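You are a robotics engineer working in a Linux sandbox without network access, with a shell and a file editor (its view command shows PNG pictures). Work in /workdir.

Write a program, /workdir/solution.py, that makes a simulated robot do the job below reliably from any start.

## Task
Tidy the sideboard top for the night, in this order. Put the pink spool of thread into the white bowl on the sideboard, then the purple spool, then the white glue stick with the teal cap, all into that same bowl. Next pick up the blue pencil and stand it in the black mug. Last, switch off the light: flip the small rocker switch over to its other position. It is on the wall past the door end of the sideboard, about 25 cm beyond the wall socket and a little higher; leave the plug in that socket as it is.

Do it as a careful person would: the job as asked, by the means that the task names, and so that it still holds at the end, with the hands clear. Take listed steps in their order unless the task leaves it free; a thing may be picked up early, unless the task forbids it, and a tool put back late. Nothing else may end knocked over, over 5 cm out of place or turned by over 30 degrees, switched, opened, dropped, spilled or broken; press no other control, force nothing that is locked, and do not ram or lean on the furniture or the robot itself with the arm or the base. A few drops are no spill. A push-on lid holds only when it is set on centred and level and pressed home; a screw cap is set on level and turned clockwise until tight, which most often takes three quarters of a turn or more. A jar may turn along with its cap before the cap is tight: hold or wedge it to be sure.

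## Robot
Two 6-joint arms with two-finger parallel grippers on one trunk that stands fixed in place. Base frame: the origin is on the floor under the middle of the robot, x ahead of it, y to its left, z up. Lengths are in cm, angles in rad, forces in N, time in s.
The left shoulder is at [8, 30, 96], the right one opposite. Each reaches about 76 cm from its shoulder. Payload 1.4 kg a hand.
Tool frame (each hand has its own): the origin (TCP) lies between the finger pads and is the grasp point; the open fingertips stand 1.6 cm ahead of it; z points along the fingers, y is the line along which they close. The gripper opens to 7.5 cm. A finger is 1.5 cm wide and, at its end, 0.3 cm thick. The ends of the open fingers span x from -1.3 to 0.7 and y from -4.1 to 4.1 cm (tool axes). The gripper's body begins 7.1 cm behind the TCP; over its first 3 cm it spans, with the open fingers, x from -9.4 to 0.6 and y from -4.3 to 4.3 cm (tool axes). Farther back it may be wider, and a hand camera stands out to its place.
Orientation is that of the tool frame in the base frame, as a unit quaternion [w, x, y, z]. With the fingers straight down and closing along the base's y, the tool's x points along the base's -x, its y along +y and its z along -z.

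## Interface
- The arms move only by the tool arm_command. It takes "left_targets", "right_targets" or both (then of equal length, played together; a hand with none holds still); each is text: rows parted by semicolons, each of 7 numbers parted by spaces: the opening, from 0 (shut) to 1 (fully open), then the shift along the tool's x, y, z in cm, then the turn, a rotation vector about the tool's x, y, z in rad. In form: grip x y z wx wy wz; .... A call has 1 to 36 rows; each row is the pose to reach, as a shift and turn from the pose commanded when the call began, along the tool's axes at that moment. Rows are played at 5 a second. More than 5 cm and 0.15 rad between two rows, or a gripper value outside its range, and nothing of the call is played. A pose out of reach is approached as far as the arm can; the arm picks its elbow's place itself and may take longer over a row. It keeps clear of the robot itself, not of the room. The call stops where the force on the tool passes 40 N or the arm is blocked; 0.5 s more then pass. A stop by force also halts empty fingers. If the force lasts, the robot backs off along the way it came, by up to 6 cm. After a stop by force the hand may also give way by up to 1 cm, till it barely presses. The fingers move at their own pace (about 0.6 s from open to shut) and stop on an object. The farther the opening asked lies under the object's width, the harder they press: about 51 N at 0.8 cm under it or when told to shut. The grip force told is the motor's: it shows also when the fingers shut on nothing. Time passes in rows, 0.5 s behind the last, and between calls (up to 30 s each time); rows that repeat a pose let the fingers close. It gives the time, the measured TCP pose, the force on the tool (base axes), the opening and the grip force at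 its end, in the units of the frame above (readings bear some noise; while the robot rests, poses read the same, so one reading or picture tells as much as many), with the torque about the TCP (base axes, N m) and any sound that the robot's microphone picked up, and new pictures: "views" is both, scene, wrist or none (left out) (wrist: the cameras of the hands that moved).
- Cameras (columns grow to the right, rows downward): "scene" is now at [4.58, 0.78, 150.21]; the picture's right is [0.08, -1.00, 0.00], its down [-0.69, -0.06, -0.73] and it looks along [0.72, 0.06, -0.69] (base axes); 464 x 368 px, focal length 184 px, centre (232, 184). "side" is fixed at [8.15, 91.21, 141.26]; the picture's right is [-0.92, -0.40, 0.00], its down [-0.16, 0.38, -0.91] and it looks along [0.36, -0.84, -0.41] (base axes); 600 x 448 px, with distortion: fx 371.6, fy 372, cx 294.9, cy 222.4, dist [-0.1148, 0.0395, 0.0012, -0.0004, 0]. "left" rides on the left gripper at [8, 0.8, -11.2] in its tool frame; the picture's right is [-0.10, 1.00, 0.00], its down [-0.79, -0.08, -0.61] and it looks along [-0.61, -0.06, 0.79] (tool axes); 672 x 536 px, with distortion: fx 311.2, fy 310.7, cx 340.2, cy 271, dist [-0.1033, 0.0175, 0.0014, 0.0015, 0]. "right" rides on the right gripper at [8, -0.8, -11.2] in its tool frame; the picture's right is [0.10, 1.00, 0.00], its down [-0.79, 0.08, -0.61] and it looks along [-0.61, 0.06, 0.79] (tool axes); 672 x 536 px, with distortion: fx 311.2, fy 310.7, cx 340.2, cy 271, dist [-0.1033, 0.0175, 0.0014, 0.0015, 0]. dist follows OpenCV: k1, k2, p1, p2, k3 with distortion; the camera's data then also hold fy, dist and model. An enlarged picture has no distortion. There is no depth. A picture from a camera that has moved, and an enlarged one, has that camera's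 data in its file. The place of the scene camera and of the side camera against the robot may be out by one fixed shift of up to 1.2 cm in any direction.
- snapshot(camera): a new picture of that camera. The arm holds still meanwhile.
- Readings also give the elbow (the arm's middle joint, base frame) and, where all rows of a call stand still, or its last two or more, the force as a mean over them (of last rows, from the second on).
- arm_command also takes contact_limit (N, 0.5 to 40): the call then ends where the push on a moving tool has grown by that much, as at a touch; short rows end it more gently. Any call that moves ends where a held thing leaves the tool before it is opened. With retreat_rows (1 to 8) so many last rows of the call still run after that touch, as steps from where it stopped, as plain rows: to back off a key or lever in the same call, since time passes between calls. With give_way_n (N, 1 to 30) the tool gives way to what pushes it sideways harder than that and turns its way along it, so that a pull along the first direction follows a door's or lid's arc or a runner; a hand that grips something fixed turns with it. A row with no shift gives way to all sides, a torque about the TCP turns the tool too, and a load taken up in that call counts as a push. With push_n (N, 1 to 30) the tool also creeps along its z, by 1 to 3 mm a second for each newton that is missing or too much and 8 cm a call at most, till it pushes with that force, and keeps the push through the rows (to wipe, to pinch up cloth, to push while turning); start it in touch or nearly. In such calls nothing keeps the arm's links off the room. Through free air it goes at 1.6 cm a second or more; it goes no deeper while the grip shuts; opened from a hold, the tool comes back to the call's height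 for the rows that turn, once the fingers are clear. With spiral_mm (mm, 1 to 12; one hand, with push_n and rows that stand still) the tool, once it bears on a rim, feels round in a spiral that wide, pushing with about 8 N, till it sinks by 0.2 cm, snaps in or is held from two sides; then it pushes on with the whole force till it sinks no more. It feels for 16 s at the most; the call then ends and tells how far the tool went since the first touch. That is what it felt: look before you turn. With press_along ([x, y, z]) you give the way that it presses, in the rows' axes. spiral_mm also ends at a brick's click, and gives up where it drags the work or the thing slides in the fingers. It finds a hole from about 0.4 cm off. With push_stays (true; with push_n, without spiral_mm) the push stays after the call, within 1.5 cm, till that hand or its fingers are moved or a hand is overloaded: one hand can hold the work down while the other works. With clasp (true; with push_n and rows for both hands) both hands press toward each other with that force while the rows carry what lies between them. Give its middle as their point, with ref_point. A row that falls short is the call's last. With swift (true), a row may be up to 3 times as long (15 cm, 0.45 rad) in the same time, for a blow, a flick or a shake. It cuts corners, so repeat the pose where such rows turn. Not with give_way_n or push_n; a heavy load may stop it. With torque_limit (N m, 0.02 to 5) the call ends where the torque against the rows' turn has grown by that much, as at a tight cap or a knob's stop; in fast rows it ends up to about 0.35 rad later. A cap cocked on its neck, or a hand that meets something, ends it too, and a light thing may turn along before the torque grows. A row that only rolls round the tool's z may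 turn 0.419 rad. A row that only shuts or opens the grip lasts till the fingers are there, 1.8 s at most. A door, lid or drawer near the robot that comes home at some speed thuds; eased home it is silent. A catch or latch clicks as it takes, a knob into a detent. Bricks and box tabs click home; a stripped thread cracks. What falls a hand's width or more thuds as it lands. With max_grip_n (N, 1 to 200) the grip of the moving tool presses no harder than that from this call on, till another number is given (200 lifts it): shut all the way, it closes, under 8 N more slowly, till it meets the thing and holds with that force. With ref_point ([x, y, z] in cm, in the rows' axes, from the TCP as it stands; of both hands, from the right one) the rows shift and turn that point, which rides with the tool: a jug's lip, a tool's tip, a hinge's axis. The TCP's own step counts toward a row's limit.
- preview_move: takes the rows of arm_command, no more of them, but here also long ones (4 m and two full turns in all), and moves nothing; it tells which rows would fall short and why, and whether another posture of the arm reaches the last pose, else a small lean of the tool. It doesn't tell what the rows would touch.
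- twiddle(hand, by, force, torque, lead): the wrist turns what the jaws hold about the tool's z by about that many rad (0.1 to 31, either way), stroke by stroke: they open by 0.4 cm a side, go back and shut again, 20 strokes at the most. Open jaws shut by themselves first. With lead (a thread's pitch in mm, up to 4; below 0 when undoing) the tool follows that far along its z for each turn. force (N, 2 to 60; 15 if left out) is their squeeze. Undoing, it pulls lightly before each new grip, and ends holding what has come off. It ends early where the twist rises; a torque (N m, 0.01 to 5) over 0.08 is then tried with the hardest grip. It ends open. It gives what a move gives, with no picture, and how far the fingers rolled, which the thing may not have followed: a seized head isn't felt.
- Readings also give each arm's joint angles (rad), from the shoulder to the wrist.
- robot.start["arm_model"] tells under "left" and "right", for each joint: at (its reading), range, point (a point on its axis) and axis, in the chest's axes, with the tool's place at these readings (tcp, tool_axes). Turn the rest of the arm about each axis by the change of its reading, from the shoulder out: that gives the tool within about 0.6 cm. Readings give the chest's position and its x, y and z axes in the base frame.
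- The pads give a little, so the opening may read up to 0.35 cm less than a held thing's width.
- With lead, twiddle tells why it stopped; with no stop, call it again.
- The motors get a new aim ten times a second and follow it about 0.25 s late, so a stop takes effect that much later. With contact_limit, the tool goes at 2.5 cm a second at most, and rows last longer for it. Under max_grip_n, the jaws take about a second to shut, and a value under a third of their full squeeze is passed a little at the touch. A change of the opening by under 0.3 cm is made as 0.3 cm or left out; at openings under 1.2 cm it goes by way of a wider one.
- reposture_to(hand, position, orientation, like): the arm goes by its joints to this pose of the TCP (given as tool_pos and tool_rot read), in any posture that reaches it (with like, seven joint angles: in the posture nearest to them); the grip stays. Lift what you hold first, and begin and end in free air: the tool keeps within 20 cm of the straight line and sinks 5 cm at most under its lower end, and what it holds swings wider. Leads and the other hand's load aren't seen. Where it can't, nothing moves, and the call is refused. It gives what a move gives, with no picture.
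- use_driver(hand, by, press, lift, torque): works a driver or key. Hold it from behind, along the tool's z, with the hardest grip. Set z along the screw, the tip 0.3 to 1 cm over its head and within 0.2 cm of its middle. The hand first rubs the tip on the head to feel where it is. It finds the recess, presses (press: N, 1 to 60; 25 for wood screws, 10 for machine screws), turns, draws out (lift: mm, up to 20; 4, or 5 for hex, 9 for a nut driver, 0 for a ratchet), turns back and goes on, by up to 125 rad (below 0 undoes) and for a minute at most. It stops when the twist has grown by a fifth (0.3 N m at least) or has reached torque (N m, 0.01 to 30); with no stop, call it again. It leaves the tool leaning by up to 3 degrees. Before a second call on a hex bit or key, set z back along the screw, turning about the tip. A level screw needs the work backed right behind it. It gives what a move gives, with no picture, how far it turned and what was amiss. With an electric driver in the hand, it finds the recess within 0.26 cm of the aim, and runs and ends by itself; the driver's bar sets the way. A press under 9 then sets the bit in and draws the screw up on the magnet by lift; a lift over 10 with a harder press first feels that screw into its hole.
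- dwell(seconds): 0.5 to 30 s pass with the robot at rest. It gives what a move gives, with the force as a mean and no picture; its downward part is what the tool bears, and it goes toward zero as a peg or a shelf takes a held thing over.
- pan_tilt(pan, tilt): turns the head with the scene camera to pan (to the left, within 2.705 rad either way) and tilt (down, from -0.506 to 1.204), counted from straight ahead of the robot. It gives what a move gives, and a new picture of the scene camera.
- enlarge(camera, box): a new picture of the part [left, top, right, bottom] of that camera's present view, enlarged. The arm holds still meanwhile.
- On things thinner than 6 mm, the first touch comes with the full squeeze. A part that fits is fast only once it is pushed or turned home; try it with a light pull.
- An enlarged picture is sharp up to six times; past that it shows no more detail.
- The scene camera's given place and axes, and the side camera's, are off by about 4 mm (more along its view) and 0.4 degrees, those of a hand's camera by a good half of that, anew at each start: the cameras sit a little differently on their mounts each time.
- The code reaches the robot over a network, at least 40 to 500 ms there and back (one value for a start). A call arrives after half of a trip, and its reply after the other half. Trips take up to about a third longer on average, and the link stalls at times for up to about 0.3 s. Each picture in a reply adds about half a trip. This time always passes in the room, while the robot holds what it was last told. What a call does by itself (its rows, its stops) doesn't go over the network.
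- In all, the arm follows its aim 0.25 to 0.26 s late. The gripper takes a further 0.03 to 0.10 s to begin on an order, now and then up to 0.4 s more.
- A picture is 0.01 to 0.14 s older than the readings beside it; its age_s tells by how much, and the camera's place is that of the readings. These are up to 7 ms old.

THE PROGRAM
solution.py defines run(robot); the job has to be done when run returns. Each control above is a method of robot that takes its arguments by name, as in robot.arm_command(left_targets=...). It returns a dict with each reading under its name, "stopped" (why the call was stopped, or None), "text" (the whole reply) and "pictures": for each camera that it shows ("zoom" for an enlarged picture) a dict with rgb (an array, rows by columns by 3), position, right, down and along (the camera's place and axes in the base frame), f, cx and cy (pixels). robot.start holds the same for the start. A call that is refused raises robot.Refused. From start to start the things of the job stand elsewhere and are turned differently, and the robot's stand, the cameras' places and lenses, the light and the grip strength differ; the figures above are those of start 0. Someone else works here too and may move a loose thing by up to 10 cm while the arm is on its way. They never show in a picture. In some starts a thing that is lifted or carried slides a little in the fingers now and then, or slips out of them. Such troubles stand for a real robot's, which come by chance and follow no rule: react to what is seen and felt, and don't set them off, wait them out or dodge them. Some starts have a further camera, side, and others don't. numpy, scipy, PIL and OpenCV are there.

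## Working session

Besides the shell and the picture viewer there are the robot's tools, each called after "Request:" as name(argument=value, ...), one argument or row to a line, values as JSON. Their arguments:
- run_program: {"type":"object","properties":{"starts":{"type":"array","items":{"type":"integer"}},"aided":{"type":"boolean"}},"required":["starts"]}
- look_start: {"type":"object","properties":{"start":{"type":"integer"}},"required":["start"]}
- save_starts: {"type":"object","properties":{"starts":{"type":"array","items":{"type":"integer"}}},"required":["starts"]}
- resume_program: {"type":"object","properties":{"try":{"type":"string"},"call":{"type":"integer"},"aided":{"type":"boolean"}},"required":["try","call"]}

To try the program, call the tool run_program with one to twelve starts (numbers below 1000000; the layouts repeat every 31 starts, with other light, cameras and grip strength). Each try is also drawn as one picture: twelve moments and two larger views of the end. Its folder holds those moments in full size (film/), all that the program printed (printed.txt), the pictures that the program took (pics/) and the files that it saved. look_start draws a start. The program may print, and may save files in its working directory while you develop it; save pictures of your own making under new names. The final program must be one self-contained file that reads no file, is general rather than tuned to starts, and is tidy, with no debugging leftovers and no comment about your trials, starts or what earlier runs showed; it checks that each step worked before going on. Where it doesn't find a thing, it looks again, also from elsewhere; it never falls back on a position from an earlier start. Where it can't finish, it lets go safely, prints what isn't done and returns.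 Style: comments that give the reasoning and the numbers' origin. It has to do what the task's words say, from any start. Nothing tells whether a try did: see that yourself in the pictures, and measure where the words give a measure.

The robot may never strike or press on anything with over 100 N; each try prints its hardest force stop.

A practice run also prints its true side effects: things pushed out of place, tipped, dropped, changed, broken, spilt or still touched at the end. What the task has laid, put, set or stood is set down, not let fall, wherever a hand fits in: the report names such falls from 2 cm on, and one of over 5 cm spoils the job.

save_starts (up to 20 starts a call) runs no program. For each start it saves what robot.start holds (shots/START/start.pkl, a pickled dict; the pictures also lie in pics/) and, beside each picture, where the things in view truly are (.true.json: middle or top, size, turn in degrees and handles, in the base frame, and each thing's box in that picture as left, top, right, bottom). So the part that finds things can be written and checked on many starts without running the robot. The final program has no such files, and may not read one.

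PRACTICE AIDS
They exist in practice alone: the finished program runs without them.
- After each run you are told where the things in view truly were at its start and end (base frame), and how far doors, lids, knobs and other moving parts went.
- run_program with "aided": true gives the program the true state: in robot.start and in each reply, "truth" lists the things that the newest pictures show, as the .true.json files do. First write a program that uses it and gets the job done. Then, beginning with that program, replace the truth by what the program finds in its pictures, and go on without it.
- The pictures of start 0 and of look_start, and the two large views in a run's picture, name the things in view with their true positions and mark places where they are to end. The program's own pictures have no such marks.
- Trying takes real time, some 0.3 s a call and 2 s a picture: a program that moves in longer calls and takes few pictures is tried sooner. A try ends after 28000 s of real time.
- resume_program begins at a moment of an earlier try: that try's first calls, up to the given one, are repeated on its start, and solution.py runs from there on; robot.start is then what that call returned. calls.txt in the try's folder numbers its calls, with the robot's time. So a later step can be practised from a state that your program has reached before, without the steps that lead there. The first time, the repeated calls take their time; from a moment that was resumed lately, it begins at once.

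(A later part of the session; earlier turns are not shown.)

```bash
cd /workdir; sed -n 1,520p dev/p2_job.py
```

```text
# ---------------------------------------------------------------- the arms

FULLY_OPEN = 7.5
JOINTS = [0, 1, 3, 4, 5, 6]  # the readings list a seventh, fixed joint


class Arm:
    """One arm with its hand and camera. Its poses are the readings, set right by what it saw."""

    def __init__(self, robot, side):
        self.robot, self.side, self.reading = robot, side, robot.start
        model, chest = robot.start["arm_model"][side], np.array(robot.start["chest position"])
        self.rest = np.array(model["at"])[JOINTS]
        self.limits = np.array(model["range"])[JOINTS].T
        self.pivots = np.array(model["point"])[JOINTS] + chest
        self.spins = unit(np.array(model["axis"])[JOINTS])
        self.rest_tcp = np.array(model["tcp"]) + chest
        self.rest_axes = Rotation.from_matrix(np.array(model["tool_axes"]).T).as_matrix()
        self.twist = np.eye(3)  # from the tool's axes as read to its true axes
        self.twist_joints = None  # the posture in which that was measured
        self.offset = np.zeros(3)  # from the TCP as read to its place as the head would see it
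        self.located = False  # whether that offset has been measured
        self.opening = FULLY_OPEN  # as last asked
        self.held = None  # (name, Thing in tool axes)
        self.parked = False

    def read(self, key):
        return np.array(self.reading[f"{self.side}_{key}"], float)

    @property
    def position(self):
        return self.read("tool_pos") + self.offset

    @property
    def axes(self):
        w, x, y, z = self.read("tool_rot")
        return Rotation.from_quat([x, y, z, w]).as_matrix() @ self.twist

    @property
    def joints(self):
        return self.read("joint angles")[JOINTS]

    def facing(self, point):
        """The yaw in which the arm reaches out to a point."""
        return bearing(point - self.pivots[0])

    def forward(self, joints):
        """The tool's positions and axes for rows of joint angles, and the Jacobians."""
        axes, shift, pivots, spins = np.eye(3)[None], np.zeros(3), [], []
        for angles, pivot, spin in zip((joints - self.rest).T, self.pivots, self.spins):
            moved = axes @ pivot + shift
            axes = axes @ turn(np.outer(angles, spin))
            shift = moved - axes @ pivot
            pivots.append(moved + np.zeros_like(shift))
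            spins.append(axes @ spin)
        positions, spins = axes @ self.rest_tcp + shift, np.array(spins)
        slopes = np.concatenate([np.cross(spins, positions - np.array(pivots)), 20 * spins], -1)
        return positions + self.offset, axes @ self.rest_axes @ self.twist, slopes.swapaxes(0, 1)

    def solve(self, positions, axes):
        """Joint angles for rows of poses, and their distance from the limits (-1: not reached)."""
        joints = np.tile(self.rest, (len(positions), 1))
        joints[:, 0] += self.spins[0, 2] * (self.facing(positions) - self.facing(self.rest_tcp))
        for _ in range(25):
            reached, turned, slopes = self.forward(joints)
            # A turn weighs like a shift at 20 cm, about the hand's length.
            miss = np.hstack([positions - reached, 20 * turn_vector(axes @ turned.swapaxes(1, 2))])
            step = np.linalg.solve(slopes @ slopes.swapaxes(1, 2) + np.eye(6),
                                   slopes @ miss[..., None])[..., 0]
            joints = np.clip(joints + step / np.maximum(2 * abs(step).max(1, keepdims=True), 1),
                             *self.limits)
        slack = np.minimum(joints - self.limits[0], self.limits[1] - joints)
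        # The arm is stretched at an elbow angle of 0.24, and weak and hard to steer near that.
        slack[:, 2] = np.minimum(slack[:, 2], 0.4 * (joints[:, 2] - 0.1))
        return joints, np.where(norm(miss) < 0.1, slack.min(1), -1.0)

    def command(self, rows, openings=None):
        openings = np.full(len(rows), self.opening) if openings is None else openings
        text = ";".join(" ".join(f"{value:.4f}" for value in (opening / FULLY_OPEN, *row))
                        for opening, row in zip(openings, rows))
        self.reading = self.robot.arm_command(**{f"{self.side}_targets": text})
        self.parked = False

    def follow(self, positions, axes, pace):
        """Go along a finely sampled path from the present pose, at pace cm a row at most.

        The path is laid from the measured pose, so each move takes out the sag and lag that the
        one before has left.
        """
        turns = norm(turn_vector(axes[1:] @ axes[:-1].swapaxes(1, 2)))
        steps = np.maximum(norm(np.diff(positions, axis=0)) / pace, turns / min(0.04 * pace, 0.11))
        progress = np.concatenate([[0], np.cumsum(steps)])
        # The first and last rows are short, so that a held thing isn't jerked.
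        ramp = np.arange(1, int(progress[-1]) + 4)
        strides = np.minimum(np.minimum(ramp, ramp[::-1]) / 3, 1)
        marks = np.searchsorted(progress, np.cumsum(strides) / strides.sum() * progress[-1])
        marks = np.append(np.minimum(marks[:-1], len(positions) - 1), len(positions) - 1)
        origin, frame = self.position, self.axes @ self.twist.T
        for chunk in np.array_split(marks, -(-len(marks) // 26)):  # under half a turn a call
            wanted = axes[chunk] @ self.twist.T
            self.command(np.hstack([(positions[chunk] - origin) @ frame,
                                    turn_vector(frame.T @ wanted)]))
            origin, frame = positions[chunk[-1]], wanted[-1]
            self.check_hold()
            if self.reading["stopped"] or "out of reach" in self.reading["text"]:
                raise Setback(f"the {self.side} arm stopped: {self.reading['stopped'] or 'too far'}")

    def go(self, position, axes=None, pace=1.5):
        """Move in a straight line."""
        share = np.linspace(0, 1, 300)[:, None]
        swing = np.zeros(3) if axes is None else turn_vector(axes @ self.axes.T)
        self.follow(self.position + share * (position - self.position),
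                    turn(share * swing) @ self.axes, pace)

    def settle(self, position, axes, tolerance):
        """Take out what the joints' friction leaves of a move; it has a dead band of some mm."""
        for _ in range(3):
            miss = position - self.position
            if norm(miss * [1, 1, 0.6]) < tolerance:
                break
            self.go(position, axes)

    def feel(self, line, way, most, give=0.9):
        """Go on through a point, by most at most, until something holds the hand back or clicks.

        The joints' friction reads like a force of up to 20 N, which drowns a light touch. But
        they are soft, about 4 N a cm, so a touch shows as a lag of give behind the command.
        That lag is taken back, or the hand would lurch on when it lets go.
        """
        start, asked, lag = self.position, 0.0, 0.0

        def shift(vector):
            self.command(np.outer([0.3, 0.6, 0.85, 1], [*vector @ self.axes @ self.twist.T, 0, 0, 0]))

        while asked < most + give and lag < give:
            # Near the stretch a short step asks much of the joints, and a long one would swerve.
            step = np.clip(1.2 * (self.joints[2] - 0.35), 0.2, 0.7)
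            shift(step * way + 0.5 * np.cross(way, np.cross(line - self.position, way)))
            asked += step
            lag = asked - (self.position - start) @ way
            if self.reading["stopped"] or "click" in str(self.reading.get("heard")):
                return
        shift(-lag * way)
        self.check_hold()

    def shut(self):
        self.opening = 0
        self.command(np.zeros((4, 6)))

    def let_go(self, opening, way_out):
        """Open slowly, so that a thing that leans on a finger is let down by it, and leave."""
        self.held, self.opening = None, opening
        openings = np.minimum(np.arange(self.read("opening") + 0.35, opening + 1, 0.35), opening)
        self.command(np.zeros((len(openings), 6)), openings)
        self.go(way_out, pace=1.2)

    def holds(self, width):
        """Whether the fingers rest on something this thick; the pads give by up to 0.35 cm."""
        return 0.5 * width < self.read("opening") < 1.15 * width + 0.3

    def check_hold(self):
        if self.held and self.read("opening") < SHAPES[self.held[0]].radius:
            name, self.held = self.held[0], None
            raise Setback(f"the {name} slipped out of the fingers")

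    def outline(self):
        """What rides with the tool, as groups of spheres in tool axes."""
        groups = list(hand_spheres(max(self.opening, self.read("opening"))))
        return groups + [thing_spheres(*self.held)] if self.held else groups

    def look(self, room):
        """Take a picture, and learn from it how the hand is truly turned."""
        picture = self.robot.snapshot(camera=self.side)["pictures"][self.side]
        # The twist is some 6 degrees at most, and changes by about 1.5 for each rad of posture.
        change = 9 if self.twist_joints is None else norm(self.joints - self.twist_joints)
        doubt, self.twist_joints = min(0.008 + 0.025 * change, 0.1), self.joints
        degrees = round(np.degrees(2 * doubt))
        steps = np.radians(np.arange(-degrees, degrees + 1))
        correction = align_with_room(self.own_view(picture), room,
                                     np.column_stack(grid(steps, steps, steps)), doubt)
        self.twist = self.twist @ self.axes.T @ correction @ self.axes
        return self.own_view(picture)

    def look_closer(self, view, centre, half):
        reply = self.robot.enlarge(camera=self.side, box=view.box_round(centre, half))
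        return self.own_view(reply["pictures"]["zoom"])

    def own_view(self, picture):
        """The picture with its camera turned about the TCP, and shifted, to where it truly is."""
        view, position, axes = View(picture), self.position, self.axes
        correction = axes @ self.twist @ axes.T
        view.position = position + correction @ (view.position - self.read("tool_pos"))
        view.axes = correction @ view.axes
        left, right, rest = hand_spheres(self.read("opening"))
        for spheres in (left, right, rest[rest[:, 2] > -10], *self.outline()[3:]):
            view.mask_out(np.column_stack([position + spheres[:, :3] @ axes.T, spheres[:, 3]]))
        return view


@dataclass(frozen=True)
class Plan:
    """A pose at which a hand takes or leaves a thing, and the place from which it comes in."""
    cost: float
    arm: Arm
    position: np.ndarray
    axes: np.ndarray
    entry: np.ndarray

    def following(self, before, after):
        """The same plan for a thing that has shifted and turned a little."""
        spin = turn(np.cross(before.axis, after.axis) * np.sign(before.axis @ after.axis) * UP)
        position = after.centre + spin @ (self.position - before.centre)
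        return replace(self, position=position, axes=spin @ self.axes,
                       entry=position + spin @ (self.entry - self.position))


# ---------------------------------------------------------------- what is where

WORK_MIDDLE = np.array([48.0, 15.0, TOP])  # the part of the top that the arms can reach
WORK_HALF = np.array([24.0, 40.0, 6.0])


class World:
    """The things' places, as the head measures them, and the room that they leave."""

    def __init__(self):
        self.things = {}
        self.footing = []  # places at which things stood at first, and which are thus on the top
        self.iron = None  # points of its outline
        self.wall = None  # a Thing whose axis points into the wall
        self.room = np.eye(3)  # the room's axes

    def inside(self, name, vessel):
        return (name != vessel and name in self.things and vessel in self.things
                and norm(flat(self.things[name].centre - self.things[vessel].centre))
                < SHAPES[vessel].radius)

    def update(self, name, thing):
        """Take over a thing's new place; a vessel takes along what is in it."""
        shift = thing.centre - self.things[name].centre
        for other in [other for other in self.things if self.inside(other, name)]:
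            self.things[other] = self.things[other].shifted(shift)
        self.things[name] = thing

    def register(self, arm, view, name, seen):
        """Reconcile what a hand's camera saw with what was known. Returns whether it had moved.

        Things rest on the top, so a difference in height is the hand's own. So is a small
        difference sideways, whereas a large one means that the thing was moved.
        """
        known, shape = self.things[name], SHAPES[name]
        height = TOP + (shape.length / 2 if seen.upright else shape.radius)
        aside = flat(known.centre - seen.centre)
        # Until the first look the errors of head and hand, 2 and 2.5 cm at worst, are unknown.
        moved = (norm(aside) > (DRIFT if arm.located else 4.5)
                 or abs(known.axis @ seen.axis) < 0.98)
        shift = (height - seen.centre[2]) * UP + (0 if moved else aside)
        arm.offset, view.position = arm.offset + shift, view.position + shift
        self.update(name, seen.shifted(shift))
        return moved

    def from_iron(self, points):
        """How far points lie outside the iron's outline."""
        if self.iron is None:
            return np.full(points.shape[:-1], 99.0)
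        sides = heading(np.arange(16) * np.pi / 8).T
        return (points @ sides - (self.iron @ sides).max(0)).max(-1)

    def from_bowl(self, points):
        """The distance to the bowl's shell, which is 0.3 cm thick."""
        away, height = norm(flat(points - self.things[BOWL].centre)), points[..., 2] - TOP
        gaps = []
        for start, (run, rise) in zip(BOWL_PROFILE, np.diff(BOWL_PROFILE, axis=0)):
            out, up = away - start[0], height - start[1]
            share = np.clip((out * run + up * rise) / (run ** 2 + rise ** 2), 0, 1)
            gaps.append(np.hypot(out - share * run, up - share * rise))
        return np.min(gaps, 0) - 0.1

    def clearance(self, positions, axes, spheres, ignore=()):
        """For each pose, the least gap between spheres that ride with the tool and all else."""
        points = positions[:, None] + spheres[:, :3] @ axes.swapaxes(1, 2)
        height = points[..., 2] - TOP

        def beyond(side, end):
            return np.hypot(side.clip(0), end.clip(0)) + np.maximum(side, end).clip(None, 0)

        iron = self.from_iron(points)
        # Fingertips, and what they hold, have to come near the top.
        gaps = [height + 2.0 * (spheres[:, 2] > -4), beyond(iron, height - IRON_BODY),
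                beyond(iron + 3.5, height - IRON_HANDLE)]
        if self.wall:
            gaps.append((self.wall.centre - points) @ self.wall.axis - 1)
        for name, thing in self.things.items():
            if name in ignore:
                continue
            if name == BOWL:
                gaps.append(self.from_bowl(points))
                continue
            offset = points - thing.centre
            along = offset @ thing.axis
            away = np.sqrt(np.maximum(np.einsum("...i,...i", offset, offset) - along ** 2, 0))
            gap = beyond(away - SHAPES[name].radius, abs(along) - SHAPES[name].length / 2)
            # Brushing what lies in the bowl does little harm, and the mug's handle is on one
            # side only, so these count as farther off.
            gaps.append(gap + 0.7 * self.inside(name, BOWL))
            if name == MUG:
                gaps.append(beyond(away - MUG_HANDLE, height - SHAPES[MUG].length + 1) + 1)
        return (np.min(gaps, 0) - spheres[:, 3]).min(1)

    def search(self, view, name, near=None, within=99.0):
        """Look for one thing in one picture, anywhere or within a distance of a place."""
        if name in (BOWL, MUG):
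            if near is None:
                return find_vessel(view, name, WORK_MIDDLE, WORK_HALF[:2])
            return find_vessel(view, name, near, (within, within))

        def allowed(place):  # the iron's dial and buttons are as teal as the glue stick's cap
            return (self.from_iron(place) > 0 and (abs(place - WORK_MIDDLE) < WORK_HALF + 8).all()
                    and (near is None or norm(flat(place - near)) < within))

        found = find_pencil(view) if name == PENCIL else find_cylinder(view, name, allowed)
        home = vessel_for(name)
        pixel = find_within(view, name, home, self.things[home]) if home in self.things else None
        if pixel is None:
            return found
        vessel = self.things[home].centre
        if name == PENCIL:
            return Thing(flat(vessel) + (TOP + MUG_FLOOR + SHAPES[name].length / 2) * UP, UP)
        # A clear fit goes first: the tall glue stick may also show in front of the bowl's mouth.
        if found and found.score > 0.8:
            sight = view.position - found.centre
            inside = norm(flat(found.centre - vessel)) < SHAPES[BOWL].radius
            return found.shifted(inside * BOWL_FLOOR * sight / sight[2])
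        # What shows of a thing in the bowl is its near side, at about the height of its colour.
        middle = TOP + BOWL_FLOOR + SHAPES[name].length / 2
        place = view.at_height(pixel, middle + np.mean(SHAPES[name].parts[0][1:]))
        place = flat(place - vessel) + unit(flat(vessel - view.position))
        return Thing(flat(vessel) + place * min(1, 3.5 / norm(place)) + middle * UP, UP, 0.75)

    def notice(self, view, names):
        """Note which of these things a hand's camera clearly sees in a new place, if any."""
        moved = False
        for name in filter(self.things.get, names):
            known = self.things[name].centre
            found = self.search(view, name, known, 11)
            if (found and found.score > 0.8 and norm(found.centre - view.position) < 35
                    and norm(flat(found.centre - known)) > DRIFT):
                self.update(name, found)
                moved = True
        return moved

    def find_again(self, view, name):
        """Look for a thing at its known place, and as far round it as it may have been moved."""
        known = self.things[name]
        seen = self.search(view, name, known.centre, 15)
        if name in (PINK, PURPLE) and known.upright and not (seen and seen.score > 0.85):
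            return find_spool_top(view, known.centre) or seen
        return seen


def vessel_for(name):
    return MUG if name == PENCIL else BOWL


# ---------------------------------------------------------------- choosing poses

HOVER = 7.0  # from this far above a grasp the camera sees the thing clear of the fingers
# Above the middle, so that a thing hangs straight; on the glue stick also above the spools.
GRIP_HEIGHT = {PINK: 3.1, PURPLE: 3.1, GLUE: 6.2}
PENCIL_GRIPS = (3.6, 5.0)  # from its middle; 12.2 cm or more below keep the fingers off the mug
APPROACH_PLAY, RELEASE_PLAY = 2.4, 1.0  # by how much the fingers open wider than the thing
PENCIL_RELEASE = 6.0  # an opening at which the lower finger has handed the pencil to the rim


def cheapest(arm, positions, axes, entries, costs, surcharge=None, limit=np.inf):
    """The cheapest of the poses that the arm can take, if it costs less than the limit.

    A price on joints near their stops is added, and the surcharge, a function of the poses.
    Both take long to work out, so the poses go in batches, the most promising first.
    """
    order, best = np.argsort(costs), None
    for batch in np.array_split(order, max(len(order) // 100, 1)):
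        batch = batch[costs[batch] < limit]
        total = costs[batch]
        if surcharge and len(batch):
            total = total + surcharge(positions[batch], axes[batch], entries[batch])
        batch, total = batch[total < limit], total[total < limit]
        if len(batch):
            slack = arm.solve(np.vstack([positions[batch], entries[batch]]),
                              np.vstack([axes[batch]] * 2))[1].reshape(2, -1).min(0)
            total = total + np.where(slack > 0.05, 20 * (0.28 - slack).clip(0) ** 2, np.inf)
            if total.min() < limit:
                limit, index = total.min(), batch[total.argmin()]
                best = Plan(limit, arm, positions[index], axes[index], entries[index])
    return best


def crowding(world, spheres, wanted, ignore):
    """A price on coming nearer to things than wanted, on the way in; infinite for a collision."""
    def price(positions, axes, entries):
        gap = np.min([world.clearance(positions + share * (entries - positions), axes, spheres,
                                      ignore) for share in (0, 0.3, 1)], 0)
        return np.where(gap > 0.1, 2 * (wanted - gap).clip(0) ** 2, np.inf)
    return price


def plan_bowl(world, arm, name, held, limit):
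    """Where in the bowl, and how, to set down what the hand holds (given in tool axes)."""
    bowl = world.things[BOWL].centre
    spots = np.vstack([np.zeros(3), 1.2 * heading(np.arange(6) * np.pi / 3),
                       2.3 * heading(np.arange(12) * np.pi / 6)])
    # In steps of 10 degrees from the tilt at which the thing stands upright.
    tilts = np.arctan2(held.axis[0], -held.axis[2]) % np.radians(10) + np.radians(range(-10, 60, 10))
    swing, tilt, spot = grid(np.radians(np.arange(-80, 81, 20)), tilts, range(len(spots)))
    axes, spot = hand_axes(arm.facing(bowl) + swing, tilt), spots[spot]
    body = thing_spheres(name, held)
    positions = flat(bowl + spot - axes @ held.centre)
    # Lower the thing until one of its edges meets the bowl's inside.
    edges = positions[:, None] + body[body[:, 3] == 0, :3] @ axes.swapaxes(1, 2)
    bottom = TOP + np.interp(norm(flat(edges - bowl)), *BOWL_PROFILE.T)
    positions[:, 2] = (bottom - edges[..., 2]).max(1)
    lowest = edges[..., 2].min(1) + positions[:, 2] - TOP
    entries = positions + np.outer(SHAPES[BOWL].length + 2.5 - lowest, UP)
    # It should rest on the floor, on its end or on its side, so that it has nowhere to fall.
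    lean = np.arccos(abs(axes @ held.axis)[:, 2].clip(0, 1))
    costs = 0.2 * swing ** 2 + 1.5 * (lowest - 0.7).clip(0) + 4 * np.minimum(lean, np.pi / 2 - lean)
    if name != GLUE:
        # Leave a spot for what follows: three things in a ring stand 4 cm apart. The first goes
        # on the near side, so that the tall stick hides neither spool from the head.
        taken = [thing.centre - bowl for other, thing in world.things.items()
                 if other != name and world.inside(other, BOWL)]
        room = np.min([norm(flat(spots - place)) + 0 * spot[:, :1]
                       for place in (*taken, spot[:, None])], 0).max(1)
        costs += 3 * (3.9 - room).clip(0) + (0 if taken else 0.2 * (spot[:, 0] + 2.3))
    of_hand = crowding(world, np.vstack(hand_spheres(width(name, held) + RELEASE_PLAY)),
                       1.5, [name])
    of_body = crowding(world, body, 1.6, [name, BOWL])
    return cheapest(arm, positions, axes, entries, costs,
                    lambda *poses: of_hand(*poses) + of_body(*poses), limit)


def plan_mug(world, arm, name, held, limit):
    """How to stand the held pencil in the mug.

    It leans sideways, onto one finger, which lets it down on the rim as the hand opens. Were it
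    to tip over freely, its foot would skid across the mug and leave it far from upright.
    """
    mug = world.things[MUG].centre
    down = held.axis * np.sign(held.axis[0])  # the end on the camera's side goes in
    foot = held.centre + SHAPES[name].length / 2 * down
    # Leaning it forward as well lifts the camera, which hangs under the hand, off the top.
    swing, forward, side = grid(np.radians(np.arange(-90, 91, 15)), np.radians([0, 7, 14, 21]),
                                np.radians([-14, 14]))
    yaw = arm.facing(mug) + swing
    axes = (turn(side[:, None] * heading(yaw))
            @ hand_axes(yaw, np.pi / 2 - np.arctan2(down[2], down[0]) - forward))
    # The foot enters at the mug's middle. At the end the shaft is 1.2 cm short of the rim.
    slope = flat(axes @ down) / (axes @ down)[:, 2:]
    aside = ((MUG_INSIDE - SHAPES[name].radius - 1.2) * unit(slope)
             - (SHAPES[MUG].length - MUG_FLOOR) * slope)
    positions = flat(mug) + aside + (TOP + MUG_FLOOR) * UP - axes @ foot
    entries = flat(mug) + (TOP + SHAPES[MUG].length + 2.5) * UP - axes @ foot
    return cheapest(arm, positions, axes, entries, 0.4 * swing ** 2 + 12 * forward ** 2,
                    crowding(world, np.vstack(hand_spheres(PENCIL_RELEASE)), 2.2, [name]), limit)


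def plan_top(world, grasp):
    """Where on the top to put down what was taken by this plan, with room to take it better."""
    arm, (name, held) = grasp.arm, grasp.arm.held
    # The top is convex, so all that lies between places where things have stood is on it.
    middle = np.mean(world.footing, 0)
    between = [(one + other) / 2 for one, other in combinations_with_replacement(world.footing, 2)]
    spot, share, swing = grid(range(len(between)), (0.5, 0.85), np.radians(np.arange(-90, 91, 30)))
    spot = middle + share[:, None] * (np.array(between)[spot] - middle)
    spin = arm.facing(spot) + swing - bearing(np.cross(grasp.axes[:, 1], UP))
    axes = turn(np.outer(spin, UP)) @ grasp.axes
    positions = flat(spot - axes @ held.centre) + grasp.position[2] * UP
    spheres = [*hand_spheres(width(name, held) + APPROACH_PLAY), thing_spheres(name, held)]
    if name == PENCIL:
        ahead = -held.axis * np.sign(held.axis[0])
        better = np.append(ahead * (held.centre @ ahead + PENCIL_GRIPS[0]), 0)
        spheres += [part + better for part in spheres[:3]]
    return cheapest(arm, positions, axes, positions + HOVER * UP, 0.1 * swing ** 2,
                    crowding(world, np.vstack(spheres), 2.5, [name])) or grasp


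def plan_leaving(world, arm, name, held, limit=np.inf):
    return (plan_mug if name == PENCIL else plan_bowl)(world, arm, name, held, limit)


def plan_sight(world, arm, vessel, yaw):
    """A pose, near this yaw, from which the hand's camera has a vessel's whole rim in view."""
    rim = world.things[vessel].centre + SHAPES[vessel].length / 2 * UP
    swing, tilt, height = grid(np.radians(np.arange(-60, 61, 20)),
                               np.radians(np.arange(10, 51, 10)), np.arange(14, 23, 2.0))
    axes = hand_axes(yaw + swing, tilt)
    # Clear of the fingers, the camera sees from 3 degrees behind their direction to 33 ahead.
    cameras = rim + height[:, None] * (UP - np.tan(tilt + 0.25)[:, None] * heading(yaw + swing))
    positions = cameras - axes @ HAND_CAMERA
    costs = 0.5 * swing ** 2 + 2 * (tilt - 0.55) ** 2 + 0.05 * height
    ignore = [arm.held[0]] if arm.held else []
    return cheapest(arm, positions, axes, positions, costs,
                    crowding(world, np.vstack(arm.outline()), 3 if arm.located else 5, ignore))


def in_tool_axes(thing, position, axes):
    """A thing as the hand will hold it: closing, the fingers centre and straighten it."""
    axis = thing.axis @ axes
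    axis = unit(axis * ([0, 1, 0] if abs(axis[1]) > 0.7 else [1, 0, 1]))
    centre = (thing.centre - position) @ axes
    return Thing(centre * [1, 0, 1], axis)


def width(name, held):
    """How far apart a held thing keeps the fingers."""
    return SHAPES[name].length if abs(held.axis[1]) > 0.7 else 2 * SHAPES[name].radius
```

```bash
cd /workdir; kill -- -$(cat /tmp/bash_jobs.1000/c1da3ccacaf3/pid); sed -n 520,950p dev/p2_job.py; cat dev/t11.py
```

```text
def grasp_families(name, thing):
    """The ways to take a thing. Each gives poses that hold it alike, and a price on each pose."""
    if thing.upright:
        yaw = np.radians(np.arange(-180, 180, 10))
        for tilt in np.radians(range(0, 51, 10)):
            # The fingers reach farther to the side away from the camera, so aim 0.3 cm short.
            places = flat(thing.centre - 0.3 * heading(yaw)) + (TOP + GRIP_HEIGHT[name]) * UP
            yield places, yaw, tilt, 0.4 * (tilt - 0.3) ** 2
        return
    # The closing fingers turn a light thing into line, so in a tight spot they may come askew.
    along, askew = grid(bearing(thing.axis) + np.array([0, np.pi]), np.radians(range(-20, 21, 10)))
    tilts = np.radians(range(-20, 21, 10) if name == PENCIL else range(-20, 51, 10))
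    for tilt in tilts:
        tips = 1.6 * np.cos(tilt) + 0.75 * abs(np.sin(tilt))  # their lowest corner, below the TCP
        if name == PENCIL:
            # Grips nearer to the lower end only serve to fetch it out of a tight spot.
            for grip, extra in (*product(PENCIL_GRIPS, [0]), *product((0, -3, -5.5), [1.5])):
                places = flat(thing.centre + grip * heading(along)) + (TOP + tips) * UP
                yield places, along + askew, tilt, 5 * askew ** 2 + 0.3 * (tilt + 0.6) + extra
            continue
        # A spool that has rolled up to something is taken by its two ends.
        for yaw in [along + askew] + [along + askew + np.pi / 2] * (name != GLUE):
            places = flat(thing.centre - 0.3 * heading(yaw)) + (TOP + tips + 0.3) * UP
            yield places, yaw, tilt, 5 * askew ** 2 + 0.4 * (tilt - 0.3) ** 2


def plan_grasp(world, arms, name, failed=()):
    """The hand and pose for taking a thing that are best for taking and for leaving it.

    Poses turned like one of the failed plans cost extra, so that a mishap isn't just repeated.
    """
    thing, plans = world.things[name], []
    for arm, (positions, yaw, tilt, costs) in product(arms, grasp_families(name, thing)):
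        axes = hand_axes(yaw, tilt)
        opening = width(name, in_tool_axes(thing, positions[0], axes[0])) + APPROACH_PLAY
        price = crowding(world, np.vstack(hand_spheres(opening)), 2.0, [name])
        swing = np.angle(np.exp(1j * (yaw - arm.facing(thing.centre))))
        costs = costs + 0.1 * swing ** 2 + 0.3 * arm.parked
        for plan in failed:
            costs += 2 * np.exp(-(norm(turn_vector(axes @ plan.axes.T)) / 0.35) ** 2)
        plans.append(cheapest(arm, positions, axes, positions + HOVER * UP, costs,
                              lambda *poses: 2 * price(*poses)))
    plans = sorted(filter(None, plans), key=lambda plan: plan.cost)
    if not plans:
        return None
    # Where no grasp suits the vessel, the safest one serves to put the thing in a better place.
    best, limit = plans[0], plans[0].cost + 5
    for plan in plans:
        held = in_tool_axes(thing, plan.position, plan.axes)
        leaving = plan_leaving(world, plan.arm, name, held, limit - plan.cost)
        if leaving:
            limit = plan.cost + leaving.cost
            best = replace(plan, cost=limit)
    return best


def plan_route(world, arm, position, axes):
    """The tool's poses on the way to a pose: the flattest arc over the things that keeps clear."""
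    goal, slack = arm.solve(position[None], axes[None])
    if slack[0] < 0:
        raise Setback(f"the {arm.side} arm can't reach {np.round(position)}")
    share = np.linspace(0, 1, 400)[:, None]
    spheres, best = np.vstack(arm.outline()), (-np.inf, None)
    for lift, lead in product((0, 0.06, 0.12, 0.2, 0.3, 0.45), (0, 0.2)):
        # Swinging the shoulder back lifts the hand in any posture; lead lifts it before it leaves.
        onward = np.clip((share - lead) / (1 - 2 * lead), 0, 1)
        joints = arm.joints + onward * (goal - arm.joints)
        joints[:, 1] -= lift * np.minimum(np.sin(np.pi * share[:, 0]) * (1 + 3.5 * lead), 1)
        positions, turned, _ = arm.forward(joints)
        gaps = world.clearance(positions[::7], turned[::7], spheres)
        # Near its ends the way can't be freer than they are.
        wanted = np.minimum(2.5 if arm.located else 5, np.minimum(
            gaps[0] + 8 * share[::7, 0], gaps[-1] + 8 * (1 - share[::7, 0])) - 0.3)
        best = max(best, ((gaps - wanted).min(), (positions, turned)), key=lambda pair: pair[0])
        if best[0] >= 0:
            break
    if best[0] < -1.8:
        raise Setback(f"no free way for the {arm.side} arm to {np.round(position)}")
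    return best[1]


# ---------------------------------------------------------------- the job

# Where a hand waits (place, yaw, tilt), out of the head camera's view of the top and the switch.
PARKING = {"left": ((25, 55, 105), 0.7, 0.45), "right": ((36, -40, 101), -0.3, 0.45)}
# Places from which a hand's camera looks over the top for a thing that the head doesn't see.
LOOKOUTS = (("right", (38, -4, 100), 0.7, 0.35), ("left", (42, 18, 101), -0.3, 0.3),
            ("left", (42, 38, 101), 0.2, 0.3), ("right", (48, -12, 101), 0.4, 0.5))
HEAD_ON_TOP = (0.2, 0.95)  # pan and tilt that bring the work to the picture's middle
ATTEMPTS = 6


class Job:
    def __init__(self, robot):
        self.robot, self.world = robot, World()
        self.arms = {side: Arm(robot, side) for side in ("left", "right")}
        self.tried = []  # the Plans by which a hand went for the present thing, the latest last

    # ---- moving and looking

    def travel(self, arm, position, axes):
        for other in self.arms.values():
            if other is not arm:
                self.park(other)
        arm.follow(*plan_route(self.world, arm, position, axes), 2.0 if arm.held else 3.2)

    def park(self, arm):
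        if not arm.parked:
            place, yaw, tilt = PARKING[arm.side]
            route = plan_route(self.world, arm, place + arm.offset, hand_axes(yaw, tilt))
            arm.follow(*route, 3.2)
            arm.parked = True

    def prepare(self):
        """Learn the room's axes and the hands' twists, and clear the view."""
        world = self.world
        yaws = np.outer(np.radians(np.arange(-40, 41)), UP)
        turned = align_with_room(View(self.robot.start["pictures"]["scene"]), np.eye(3), yaws, 1.0)
        world.room = turn(-turn_vector(turned)[2] * UP)
        for arm in self.arms.values():
            # Straight up first: the hand starts low, and maybe beside the mug.
            arm.go(arm.position + (98.5 - arm.position[2]) * UP)
            arm.look(world.room)
            self.park(arm)
        world.wall = self.find_switch()[0]

    def head_view(self, pan, tilt):
        return View(self.robot.pan_tilt(pan=pan, tilt=tilt)["pictures"]["scene"])

    def head_closer(self, view, centre, half):
        reply = self.robot.enlarge(camera="scene", box=view.box_round(centre, half))
        return View(reply["pictures"]["zoom"])

    def survey(self, needed):
        """Find everything anew with the head; look with the hands for needed things it misses."""
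        world = self.world
        for arm in self.arms.values():
            self.park(arm)
        whole = self.head_view(*HEAD_ON_TOP)
        # Two halves that overlap by a pencil's length; enlarged, a spool is some 25 px wide.
        views = [self.head_closer(whole, WORK_MIDDLE + [0, side * 16, 3], (22, 24, 3))
                 for side in (-1, 1)]
        world.iron, world.things = find_iron(whole), {}
        for name in (BOWL, MUG, *FOR_THE_BOWL, PENCIL):
            found = [thing for view in views if (thing := world.search(view, name))]
            if found:
                world.things[name] = max(found, key=lambda thing: thing.score)
        world.footing = world.footing or [thing.centre for thing in world.things.values()]
        for side, place, yaw, tilt in LOOKOUTS:
            if all(name in world.things for name in needed):
                break
            arm = self.arms[side]
            arm.opening = FULLY_OPEN
            self.travel(arm, place + arm.offset, hand_axes(yaw, tilt))
            view = arm.look(world.room)
            for name in needed:
                if name not in world.things and (thing := world.search(view, name)):
                    world.things[name] = thing
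        return [name for name in needed if name not in world.things]

    def measure_vessel(self, view, vessel):
        """The bowl or mug as a hand's camera sees it, if it sees it well."""
        seen = find_vessel(view, vessel, self.world.things[vessel].centre, (12, 12),
                           np.arange(-2.75, 2.8, 0.25))
        return seen if seen and seen.score > 0.5 else None

    def sight_vessel(self, arm, vessel, yaw):
        """Look down on the bowl or mug, to learn where the hand is against it."""
        for _ in range(3):
            plan = plan_sight(self.world, arm, vessel, yaw)
            if plan is None:
                raise Setback(f"the {arm.side} hand can't look into the {vessel}")
            self.travel(arm, plan.position, plan.axes)
            view = arm.look(self.world.room)
            seen = self.measure_vessel(view, vessel)
            if seen and not self.world.register(arm, view, vessel, seen):
                arm.located = True
                return
            if not (seen or self.vessel_moved(vessel)):
                break
        raise Setback(f"the {vessel} is no longer where it was")

    def vessel_moved(self, vessel):
        """Whether the head sees the bowl or mug in a new place, which is then noted."""
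        known = self.world.things[vessel].centre
        view = self.head_closer(self.head_view(*HEAD_ON_TOP), known, (18, 18, 4))
        seen = self.world.search(view, vessel, known, 12)
        moved = seen and seen.score > 0.5 and norm(seen.centre - known) > 1.5
        if moved:
            self.world.update(vessel, seen)
        return moved

    def inspect(self, arm, name):
        """Measure a thing and its neighbours from above. Returns whether any of them had moved."""
        world, shape = self.world, SHAPES[name]
        view = arm.look(world.room)
        seen = world.find_again(view, name)
        if seen is None:
            raise Setback(f"the {name} is no longer where it was")
        if name != PENCIL:
            colour = seen.centre + np.mean(shape.parts[0][1:]) * seen.axis
            seen = size_up(arm.look_closer(view, colour, 2.6), name, seen) or seen
        moved = world.register(arm, view, name, seen)
        return world.notice(view, [other for other in SHAPES if other != name]) or moved

    # ---- taking and leaving

    def pick(self, name):
        """Take a thing, and return the arm that holds it."""
        world, failed = self.world, list(self.tried)
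        for _ in range(5):
            plan, expected = plan_grasp(world, self.arms.values(), name, failed), world.things[name]
            if plan is None:
                raise Setback(f"there is no free way to grasp the {name}")
            self.tried.append(plan)
            arm = plan.arm
            held = in_tool_axes(expected, plan.position, plan.axes)
            arm.opening = width(name, held) + APPROACH_PLAY
            if not arm.located:
                self.sight_vessel(arm, BOWL, arm.facing(world.things[BOWL].centre))
            self.travel(arm, plan.entry, plan.axes)
            if self.inspect(arm, name):
                continue
            plan = self.tried[-1] = plan.following(expected, world.things[name])
            if self.descend(plan, name):
                return arm
            arm.go(plan.entry)
            self.inspect(arm, name)
        raise Setback(f"the {name} doesn't stay in one place")

    def descend(self, plan, name):
        """Go down on a thing and lift it. Returns False if it was moved meanwhile."""
        world, arm, thing = self.world, plan.arm, self.world.things[name]
        # Stage by stage, each joint keeps its direction and with that its lag.
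        for above in (HOVER - 2, 2.5):
            arm.go(plan.position + above * UP, plan.axes)
        view = arm.look(world.room)
        seen = world.find_again(view, name)
        if seen and seen.score > 0.88 and norm(seen.centre - thing.centre) < 1.2:
            arm.offset = arm.offset + flat(thing.centre - seen.centre)
        elif not still_shows(view, name, thing):
            return False
        arm.go(plan.position + 1.2 * UP, plan.axes, 0.8)
        if name == PENCIL:
            # The pencil is so thin that the fingertips have to feel for the top.
            arm.feel(plan.position, -UP, 3.2)
            arm.offset = arm.offset + (plan.position[2] - arm.position[2]) * UP
        else:
            arm.go(plan.position, plan.axes, 0.8)
            arm.settle(plan.position, plan.axes, 0.3)
        held = in_tool_axes(thing, arm.position, arm.axes)
        arm.shut()
        if not arm.holds(width(name, held)):
            arm.let_go(width(name, held) + APPROACH_PLAY, plan.entry)
            raise Setback(f"the fingers missed the {name}")
        arm.held = name, held
        del world.things[name]
        arm.go(plan.entry, pace=1.2)
        return True

    def come_over_vessel(self, arm):
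        """Bring the held thing above its vessel, and return the plan for setting it down."""
        world, name = self.world, arm.held[0]
        vessel = vessel_for(name)
        for _ in range(4):
            plan, expected = plan_leaving(world, arm, *arm.held), world.things[vessel]
            if plan is None:
                raise Setback(f"there is no free way into the {vessel}")
            # With the fingers more than 45 degrees from straight down, the camera looks past it.
            if plan.axes[2, 2] > -0.7:
                self.sight_vessel(arm, vessel, bearing(np.cross(plan.axes[:, 1], UP)))
            if norm(world.things[vessel].centre - expected.centre) > 0.1:
                continue
            self.travel(arm, plan.entry, plan.axes)
            view = arm.look(world.room)
            seen = self.measure_vessel(view, vessel)
            moved = world.register(arm, view, vessel, seen) if seen else self.vessel_moved(vessel)
            if not (moved or world.notice(view, (PINK, PURPLE))):
                return plan
        raise Setback(f"the {vessel} doesn't stay in one place")

    @staticmethod
    def set_down(plan):
        """Lower the held thing until it rests. Returns False if it does so much too early."""
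        arm, rise = plan.arm, plan.entry - plan.position
        # Stages of about 3 cm bound the force on anything that is in the way to some 12 N.
        for above in np.linspace(rise[2], 1.5, round(rise[2] / 3) + 1)[1:]:
            arm.go(plan.position + rise * above / rise[2], plan.axes, 0.7)
            if arm.position[2] > plan.position[2] + above + 1.5:
                return False
        arm.feel(plan.position, -UP, 4.0)
        return True

    def place(self, arm):
        """Set the held thing down in its vessel."""
        plan = self.come_over_vessel(arm)
        name, held = arm.held
        arm.go(plan.entry - 0.6 * UP, plan.axes)
        arm.settle(plan.entry - 1.0 * UP, plan.axes, 0.5)
        if not self.set_down(plan):
            arm.go(plan.entry)
            raise Setback(f"the {name} met something on its way into the {vessel_for(name)}")
        self.world.things[name] = Thing(arm.position + arm.axes @ held.centre, arm.axes @ held.axis)
        if name == PENCIL:  # it stands between the fingers, so they leave along their pads
            arm.let_go(PENCIL_RELEASE, plan.position + plan.axes @ [-3.5, 0, -3.5])
        else:
            arm.let_go(width(name, held) + RELEASE_PLAY, plan.entry)

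    def recover(self):
        """Put a thing that is still held down on the top, and get the hands clear."""
        for arm in self.arms.values():
            if arm.held:
                plan = plan_top(self.world, self.tried[-1])
                self.travel(arm, plan.entry, plan.axes)
                self.set_down(plan)
                arm.let_go(width(*arm.held) + APPROACH_PLAY, plan.entry)
            elif not arm.parked and arm.position[2] < TOP + 12:
                arm.go(flat(arm.position) + (TOP + 12) * UP)

    def put_away(self, name):
        """Bring one thing into its vessel. Returns whether it is seen there."""
        vessel, self.tried = vessel_for(name), []
        for attempt in range(ATTEMPTS + 1):
            try:
                self.recover()
                if attempt or name not in self.world.things or vessel not in self.world.things:
                    missing = self.survey([BOWL, vessel, name])
                    if missing:
                        print(f"Not seen anywhere: {', '.join(missing)}")
                        return False
                if self.world.inside(name, vessel):
                    return True
                if attempt < ATTEMPTS:
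                    self.place(self.pick(name))
            except (Setback, self.robot.Refused) as setback:
                print(f"Setback with the {name}: {setback}")
        return False

    # ---- the switch

    def find_switch(self):
        """The switch's plate and its rocker's lean as the head sees them, or (None, None)."""
        room = self.world.room
        for pan in (-0.4, -0.75, 0.0):
            whole = self.head_view(pan, 0.45)
            # The wall lies just within the arms' reach, a switch at about elbow height above it.
            near = np.array([74.0, 70 * np.tan(pan), 118.0])
            wide = self.head_closer(whole, near, (1, 28, 22))
            for _ in range(3):
                rough = find_plate(wide, room, near, (28, 22), np.arange(-15, 16, 3), 0.05, 0.2)
                if rough is None:
                    break
                view = self.head_closer(whole, rough.centre, (1, 8, 8))
                plate = find_plate(view, room, rough.centre, (2, 2), np.arange(-8, 8.1, 0.5),
                                   0.04, 0.08)
                lean = rocker_lean(view, room, plate) if plate else None
                if lean is not None and 0.25 < abs(lean) < 1.3:  # 7 degrees on 5.5 cm are 0.67 cm
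                    return plate, lean
                wide.mask_out(np.array([[*rough.centre, 0.7 * PLATE]]))  # the socket is as large
        return None, None

    def press_rocker(self, plate, lean):
        """Press the half of the rocker that stands out, with the shut fingers, until it clicks."""
        world, arm, inward = self.world, self.arms["right"], plate.axis
        arm.opening = 0
        spot = plate.centre + np.sign(lean) * 0.28 * ROCKER[1] * UP - ROCKER_PROUD * inward
        # Pointing upwards brings the wrist nearer to the shoulder's height, and so reaches farther.
        swing, tilt = grid(np.radians(np.arange(-20, 21, 5)), np.radians(np.arange(85, 126, 5)))
        axes = hand_axes(bearing(inward) + swing, tilt)
        positions = spot - axes @ np.array([0.0, 0.0, 1.6]) - np.outer(0.7 * abs(np.cos(tilt)), inward)
        # The head's measure of the wall's distance is rough, so plan as deep as the arm can go.
        for depth in np.arange(3, -5, -0.5):
            plan = cheapest(arm, positions + depth * inward, axes, positions - 5 * inward,
                            (tilt - np.pi / 2) ** 2 + swing ** 2)
            if plan:
                break
        else:
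            raise Setback("the switch is out of reach")
        touch = plan.position - depth * inward
        # The camera is below the fingers and looks upwards, so it sees the plate from lower down.
        self.travel(arm, touch - 11 * inward - 5 * UP, plan.axes)
        for back, within in ((11, 6), (5.5, 2)):
            arm.go(touch - back * inward - 0.45 * back * UP, plan.axes)
            view = arm.look_closer(arm.look(world.room), plate.centre, (1, 5 + within, 5 + within))
            seen = find_plate(view, world.room, plate.centre, (within, within),
                              np.arange(-within, within, 0.2), 0.012, 0.06)
            if seen is None:
                raise Setback("the hand doesn't see the switch")
            arm.offset = arm.offset + plate.centre - seen.centre
        arm.go(touch - 3.5 * inward, plan.axes)
        arm.go(touch - 1.5 * inward, plan.axes)
        arm.settle(touch - 1.2 * inward, plan.axes, 0.35)
        arm.feel(touch, inward, 3.5, give=2.5)  # some 10 N at most
        arm.go(arm.position - 2.5 * inward, pace=0.3)
        arm.go(touch - 10 * inward)

    def flip_switch(self):
        """Returns whether the rocker is seen in its other position."""
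        before = None
        for attempt in range(ATTEMPTS + 1):
            try:
                for arm in self.arms.values():
                    self.park(arm)
                plate, lean = self.find_switch()
                if plate is None:
                    print("Not seen anywhere: light switch")
                    return False
                before, self.world.wall = before or lean, plate
                if lean * before < 0:
                    return True
                if attempt < ATTEMPTS:
                    self.press_rocker(plate, lean)
            except (Setback, self.robot.Refused) as setback:
                print(f"Setback with the switch: {setback}")
        return False


def run(robot):
    job = Job(robot)
    job.prepare()
    left = [name for name in (*FOR_THE_BOWL, PENCIL) if not job.put_away(name)]
    if not job.flip_switch():
        left.append("light switch")
    print("Not done: " + ", ".join(left) if left else "All done.")
# random disturbances: how often is there no plan
from t6 import *
rng=np.random.default_rng(int(sys.argv[1]));ORDER=(*FOR_THE_BOWL,PENCIL)
def gap(w,n,t):
    if n in(BOWL,MUG):
        pts=t.centre+SHAPES[n].radius*heading(np.arange(24)*np.pi/12);sp=np.vstack([np.column_stack([flat(pts)+z*UP,0*pts[:,0]]) for z in(80.4,83,86)])
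    else: sp=thing_spheres(n,t)
    if n!=BOWL and (norm(flat(sp[:,:3]-w.things[BOWL].centre))-sp[:,3]).min()<7.05+.7: return -1
    sp[:,:3]-=t.centre+[0,0,0];return w.clearance(t.centre[None],np.eye(3)[None],sp,[n])[0]
for it in range(int(sys.argv[2])):
    s=rng.integers(31);r=R();r.start=pickle.load(open(f'shots/{s}/start.pkl','rb'));w=mkworld(s);w.iron=find_iron(View(r.start['pictures']['scene']))
    w.footing=[t.centre for t in w.things.values()]
    arms=[Arm(r,h) for h in('left','right')]
    for a in arms:a.parked=a.located=True
    m=(*ORDER,BOWL,MUG)[rng.integers(6)]
    while 1:
        t=w.things[m].shifted(rng.uniform(5,10)*heading(rng.uniform(0,6.28)));c=t.centre-w.wall.centre
        if c[0]>-42+SHAPES[m].radius*.7 and c[1]>24+SHAPES[m].radius*.7 and gap(w,m,t)>.7: break
    w.things[m]=t;o=f'{s:2d} {m[:6]:6s}';bad=False
    for n in ORDER:
      for again in (0,1):
        p=plan_grasp(w,arms,n)
        if p is None: o+=' | NONE';w.things.pop(n);bad=True;break
        h=in_tool_axes(w.things[n],p.position,p.axes);l=plan_leaving(w,p.arm,n,h);tag=''
        if l is None: p.arm.held=(n,h);l=plan_top(w,p);p.arm.held=None;tag='TOP';bad=True
        c1=w.clearance(p.position[None],p.axes[None],np.vstack(hand_spheres(2*SHAPES[n].radius+APPROACH_PLAY)),[n])[0]
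        c2=w.clearance(l.position[None],l.axes[None],np.vstack(hand_spheres(2*SHAPES[n].radius+1)),[n])[0]
        o+=(f' | {p.arm.side[0]} {yt(p.axes)} {c1:.1f}>{tag}{yt(l.axes)} {c2:.1f}').replace(', ',',');bad|=c1<1 or c2<.6
        w.things[n]=Thing(l.position+l.axes@h.centre,l.axes@h.axis)
        if not tag: break
    if bad: print(o)
```

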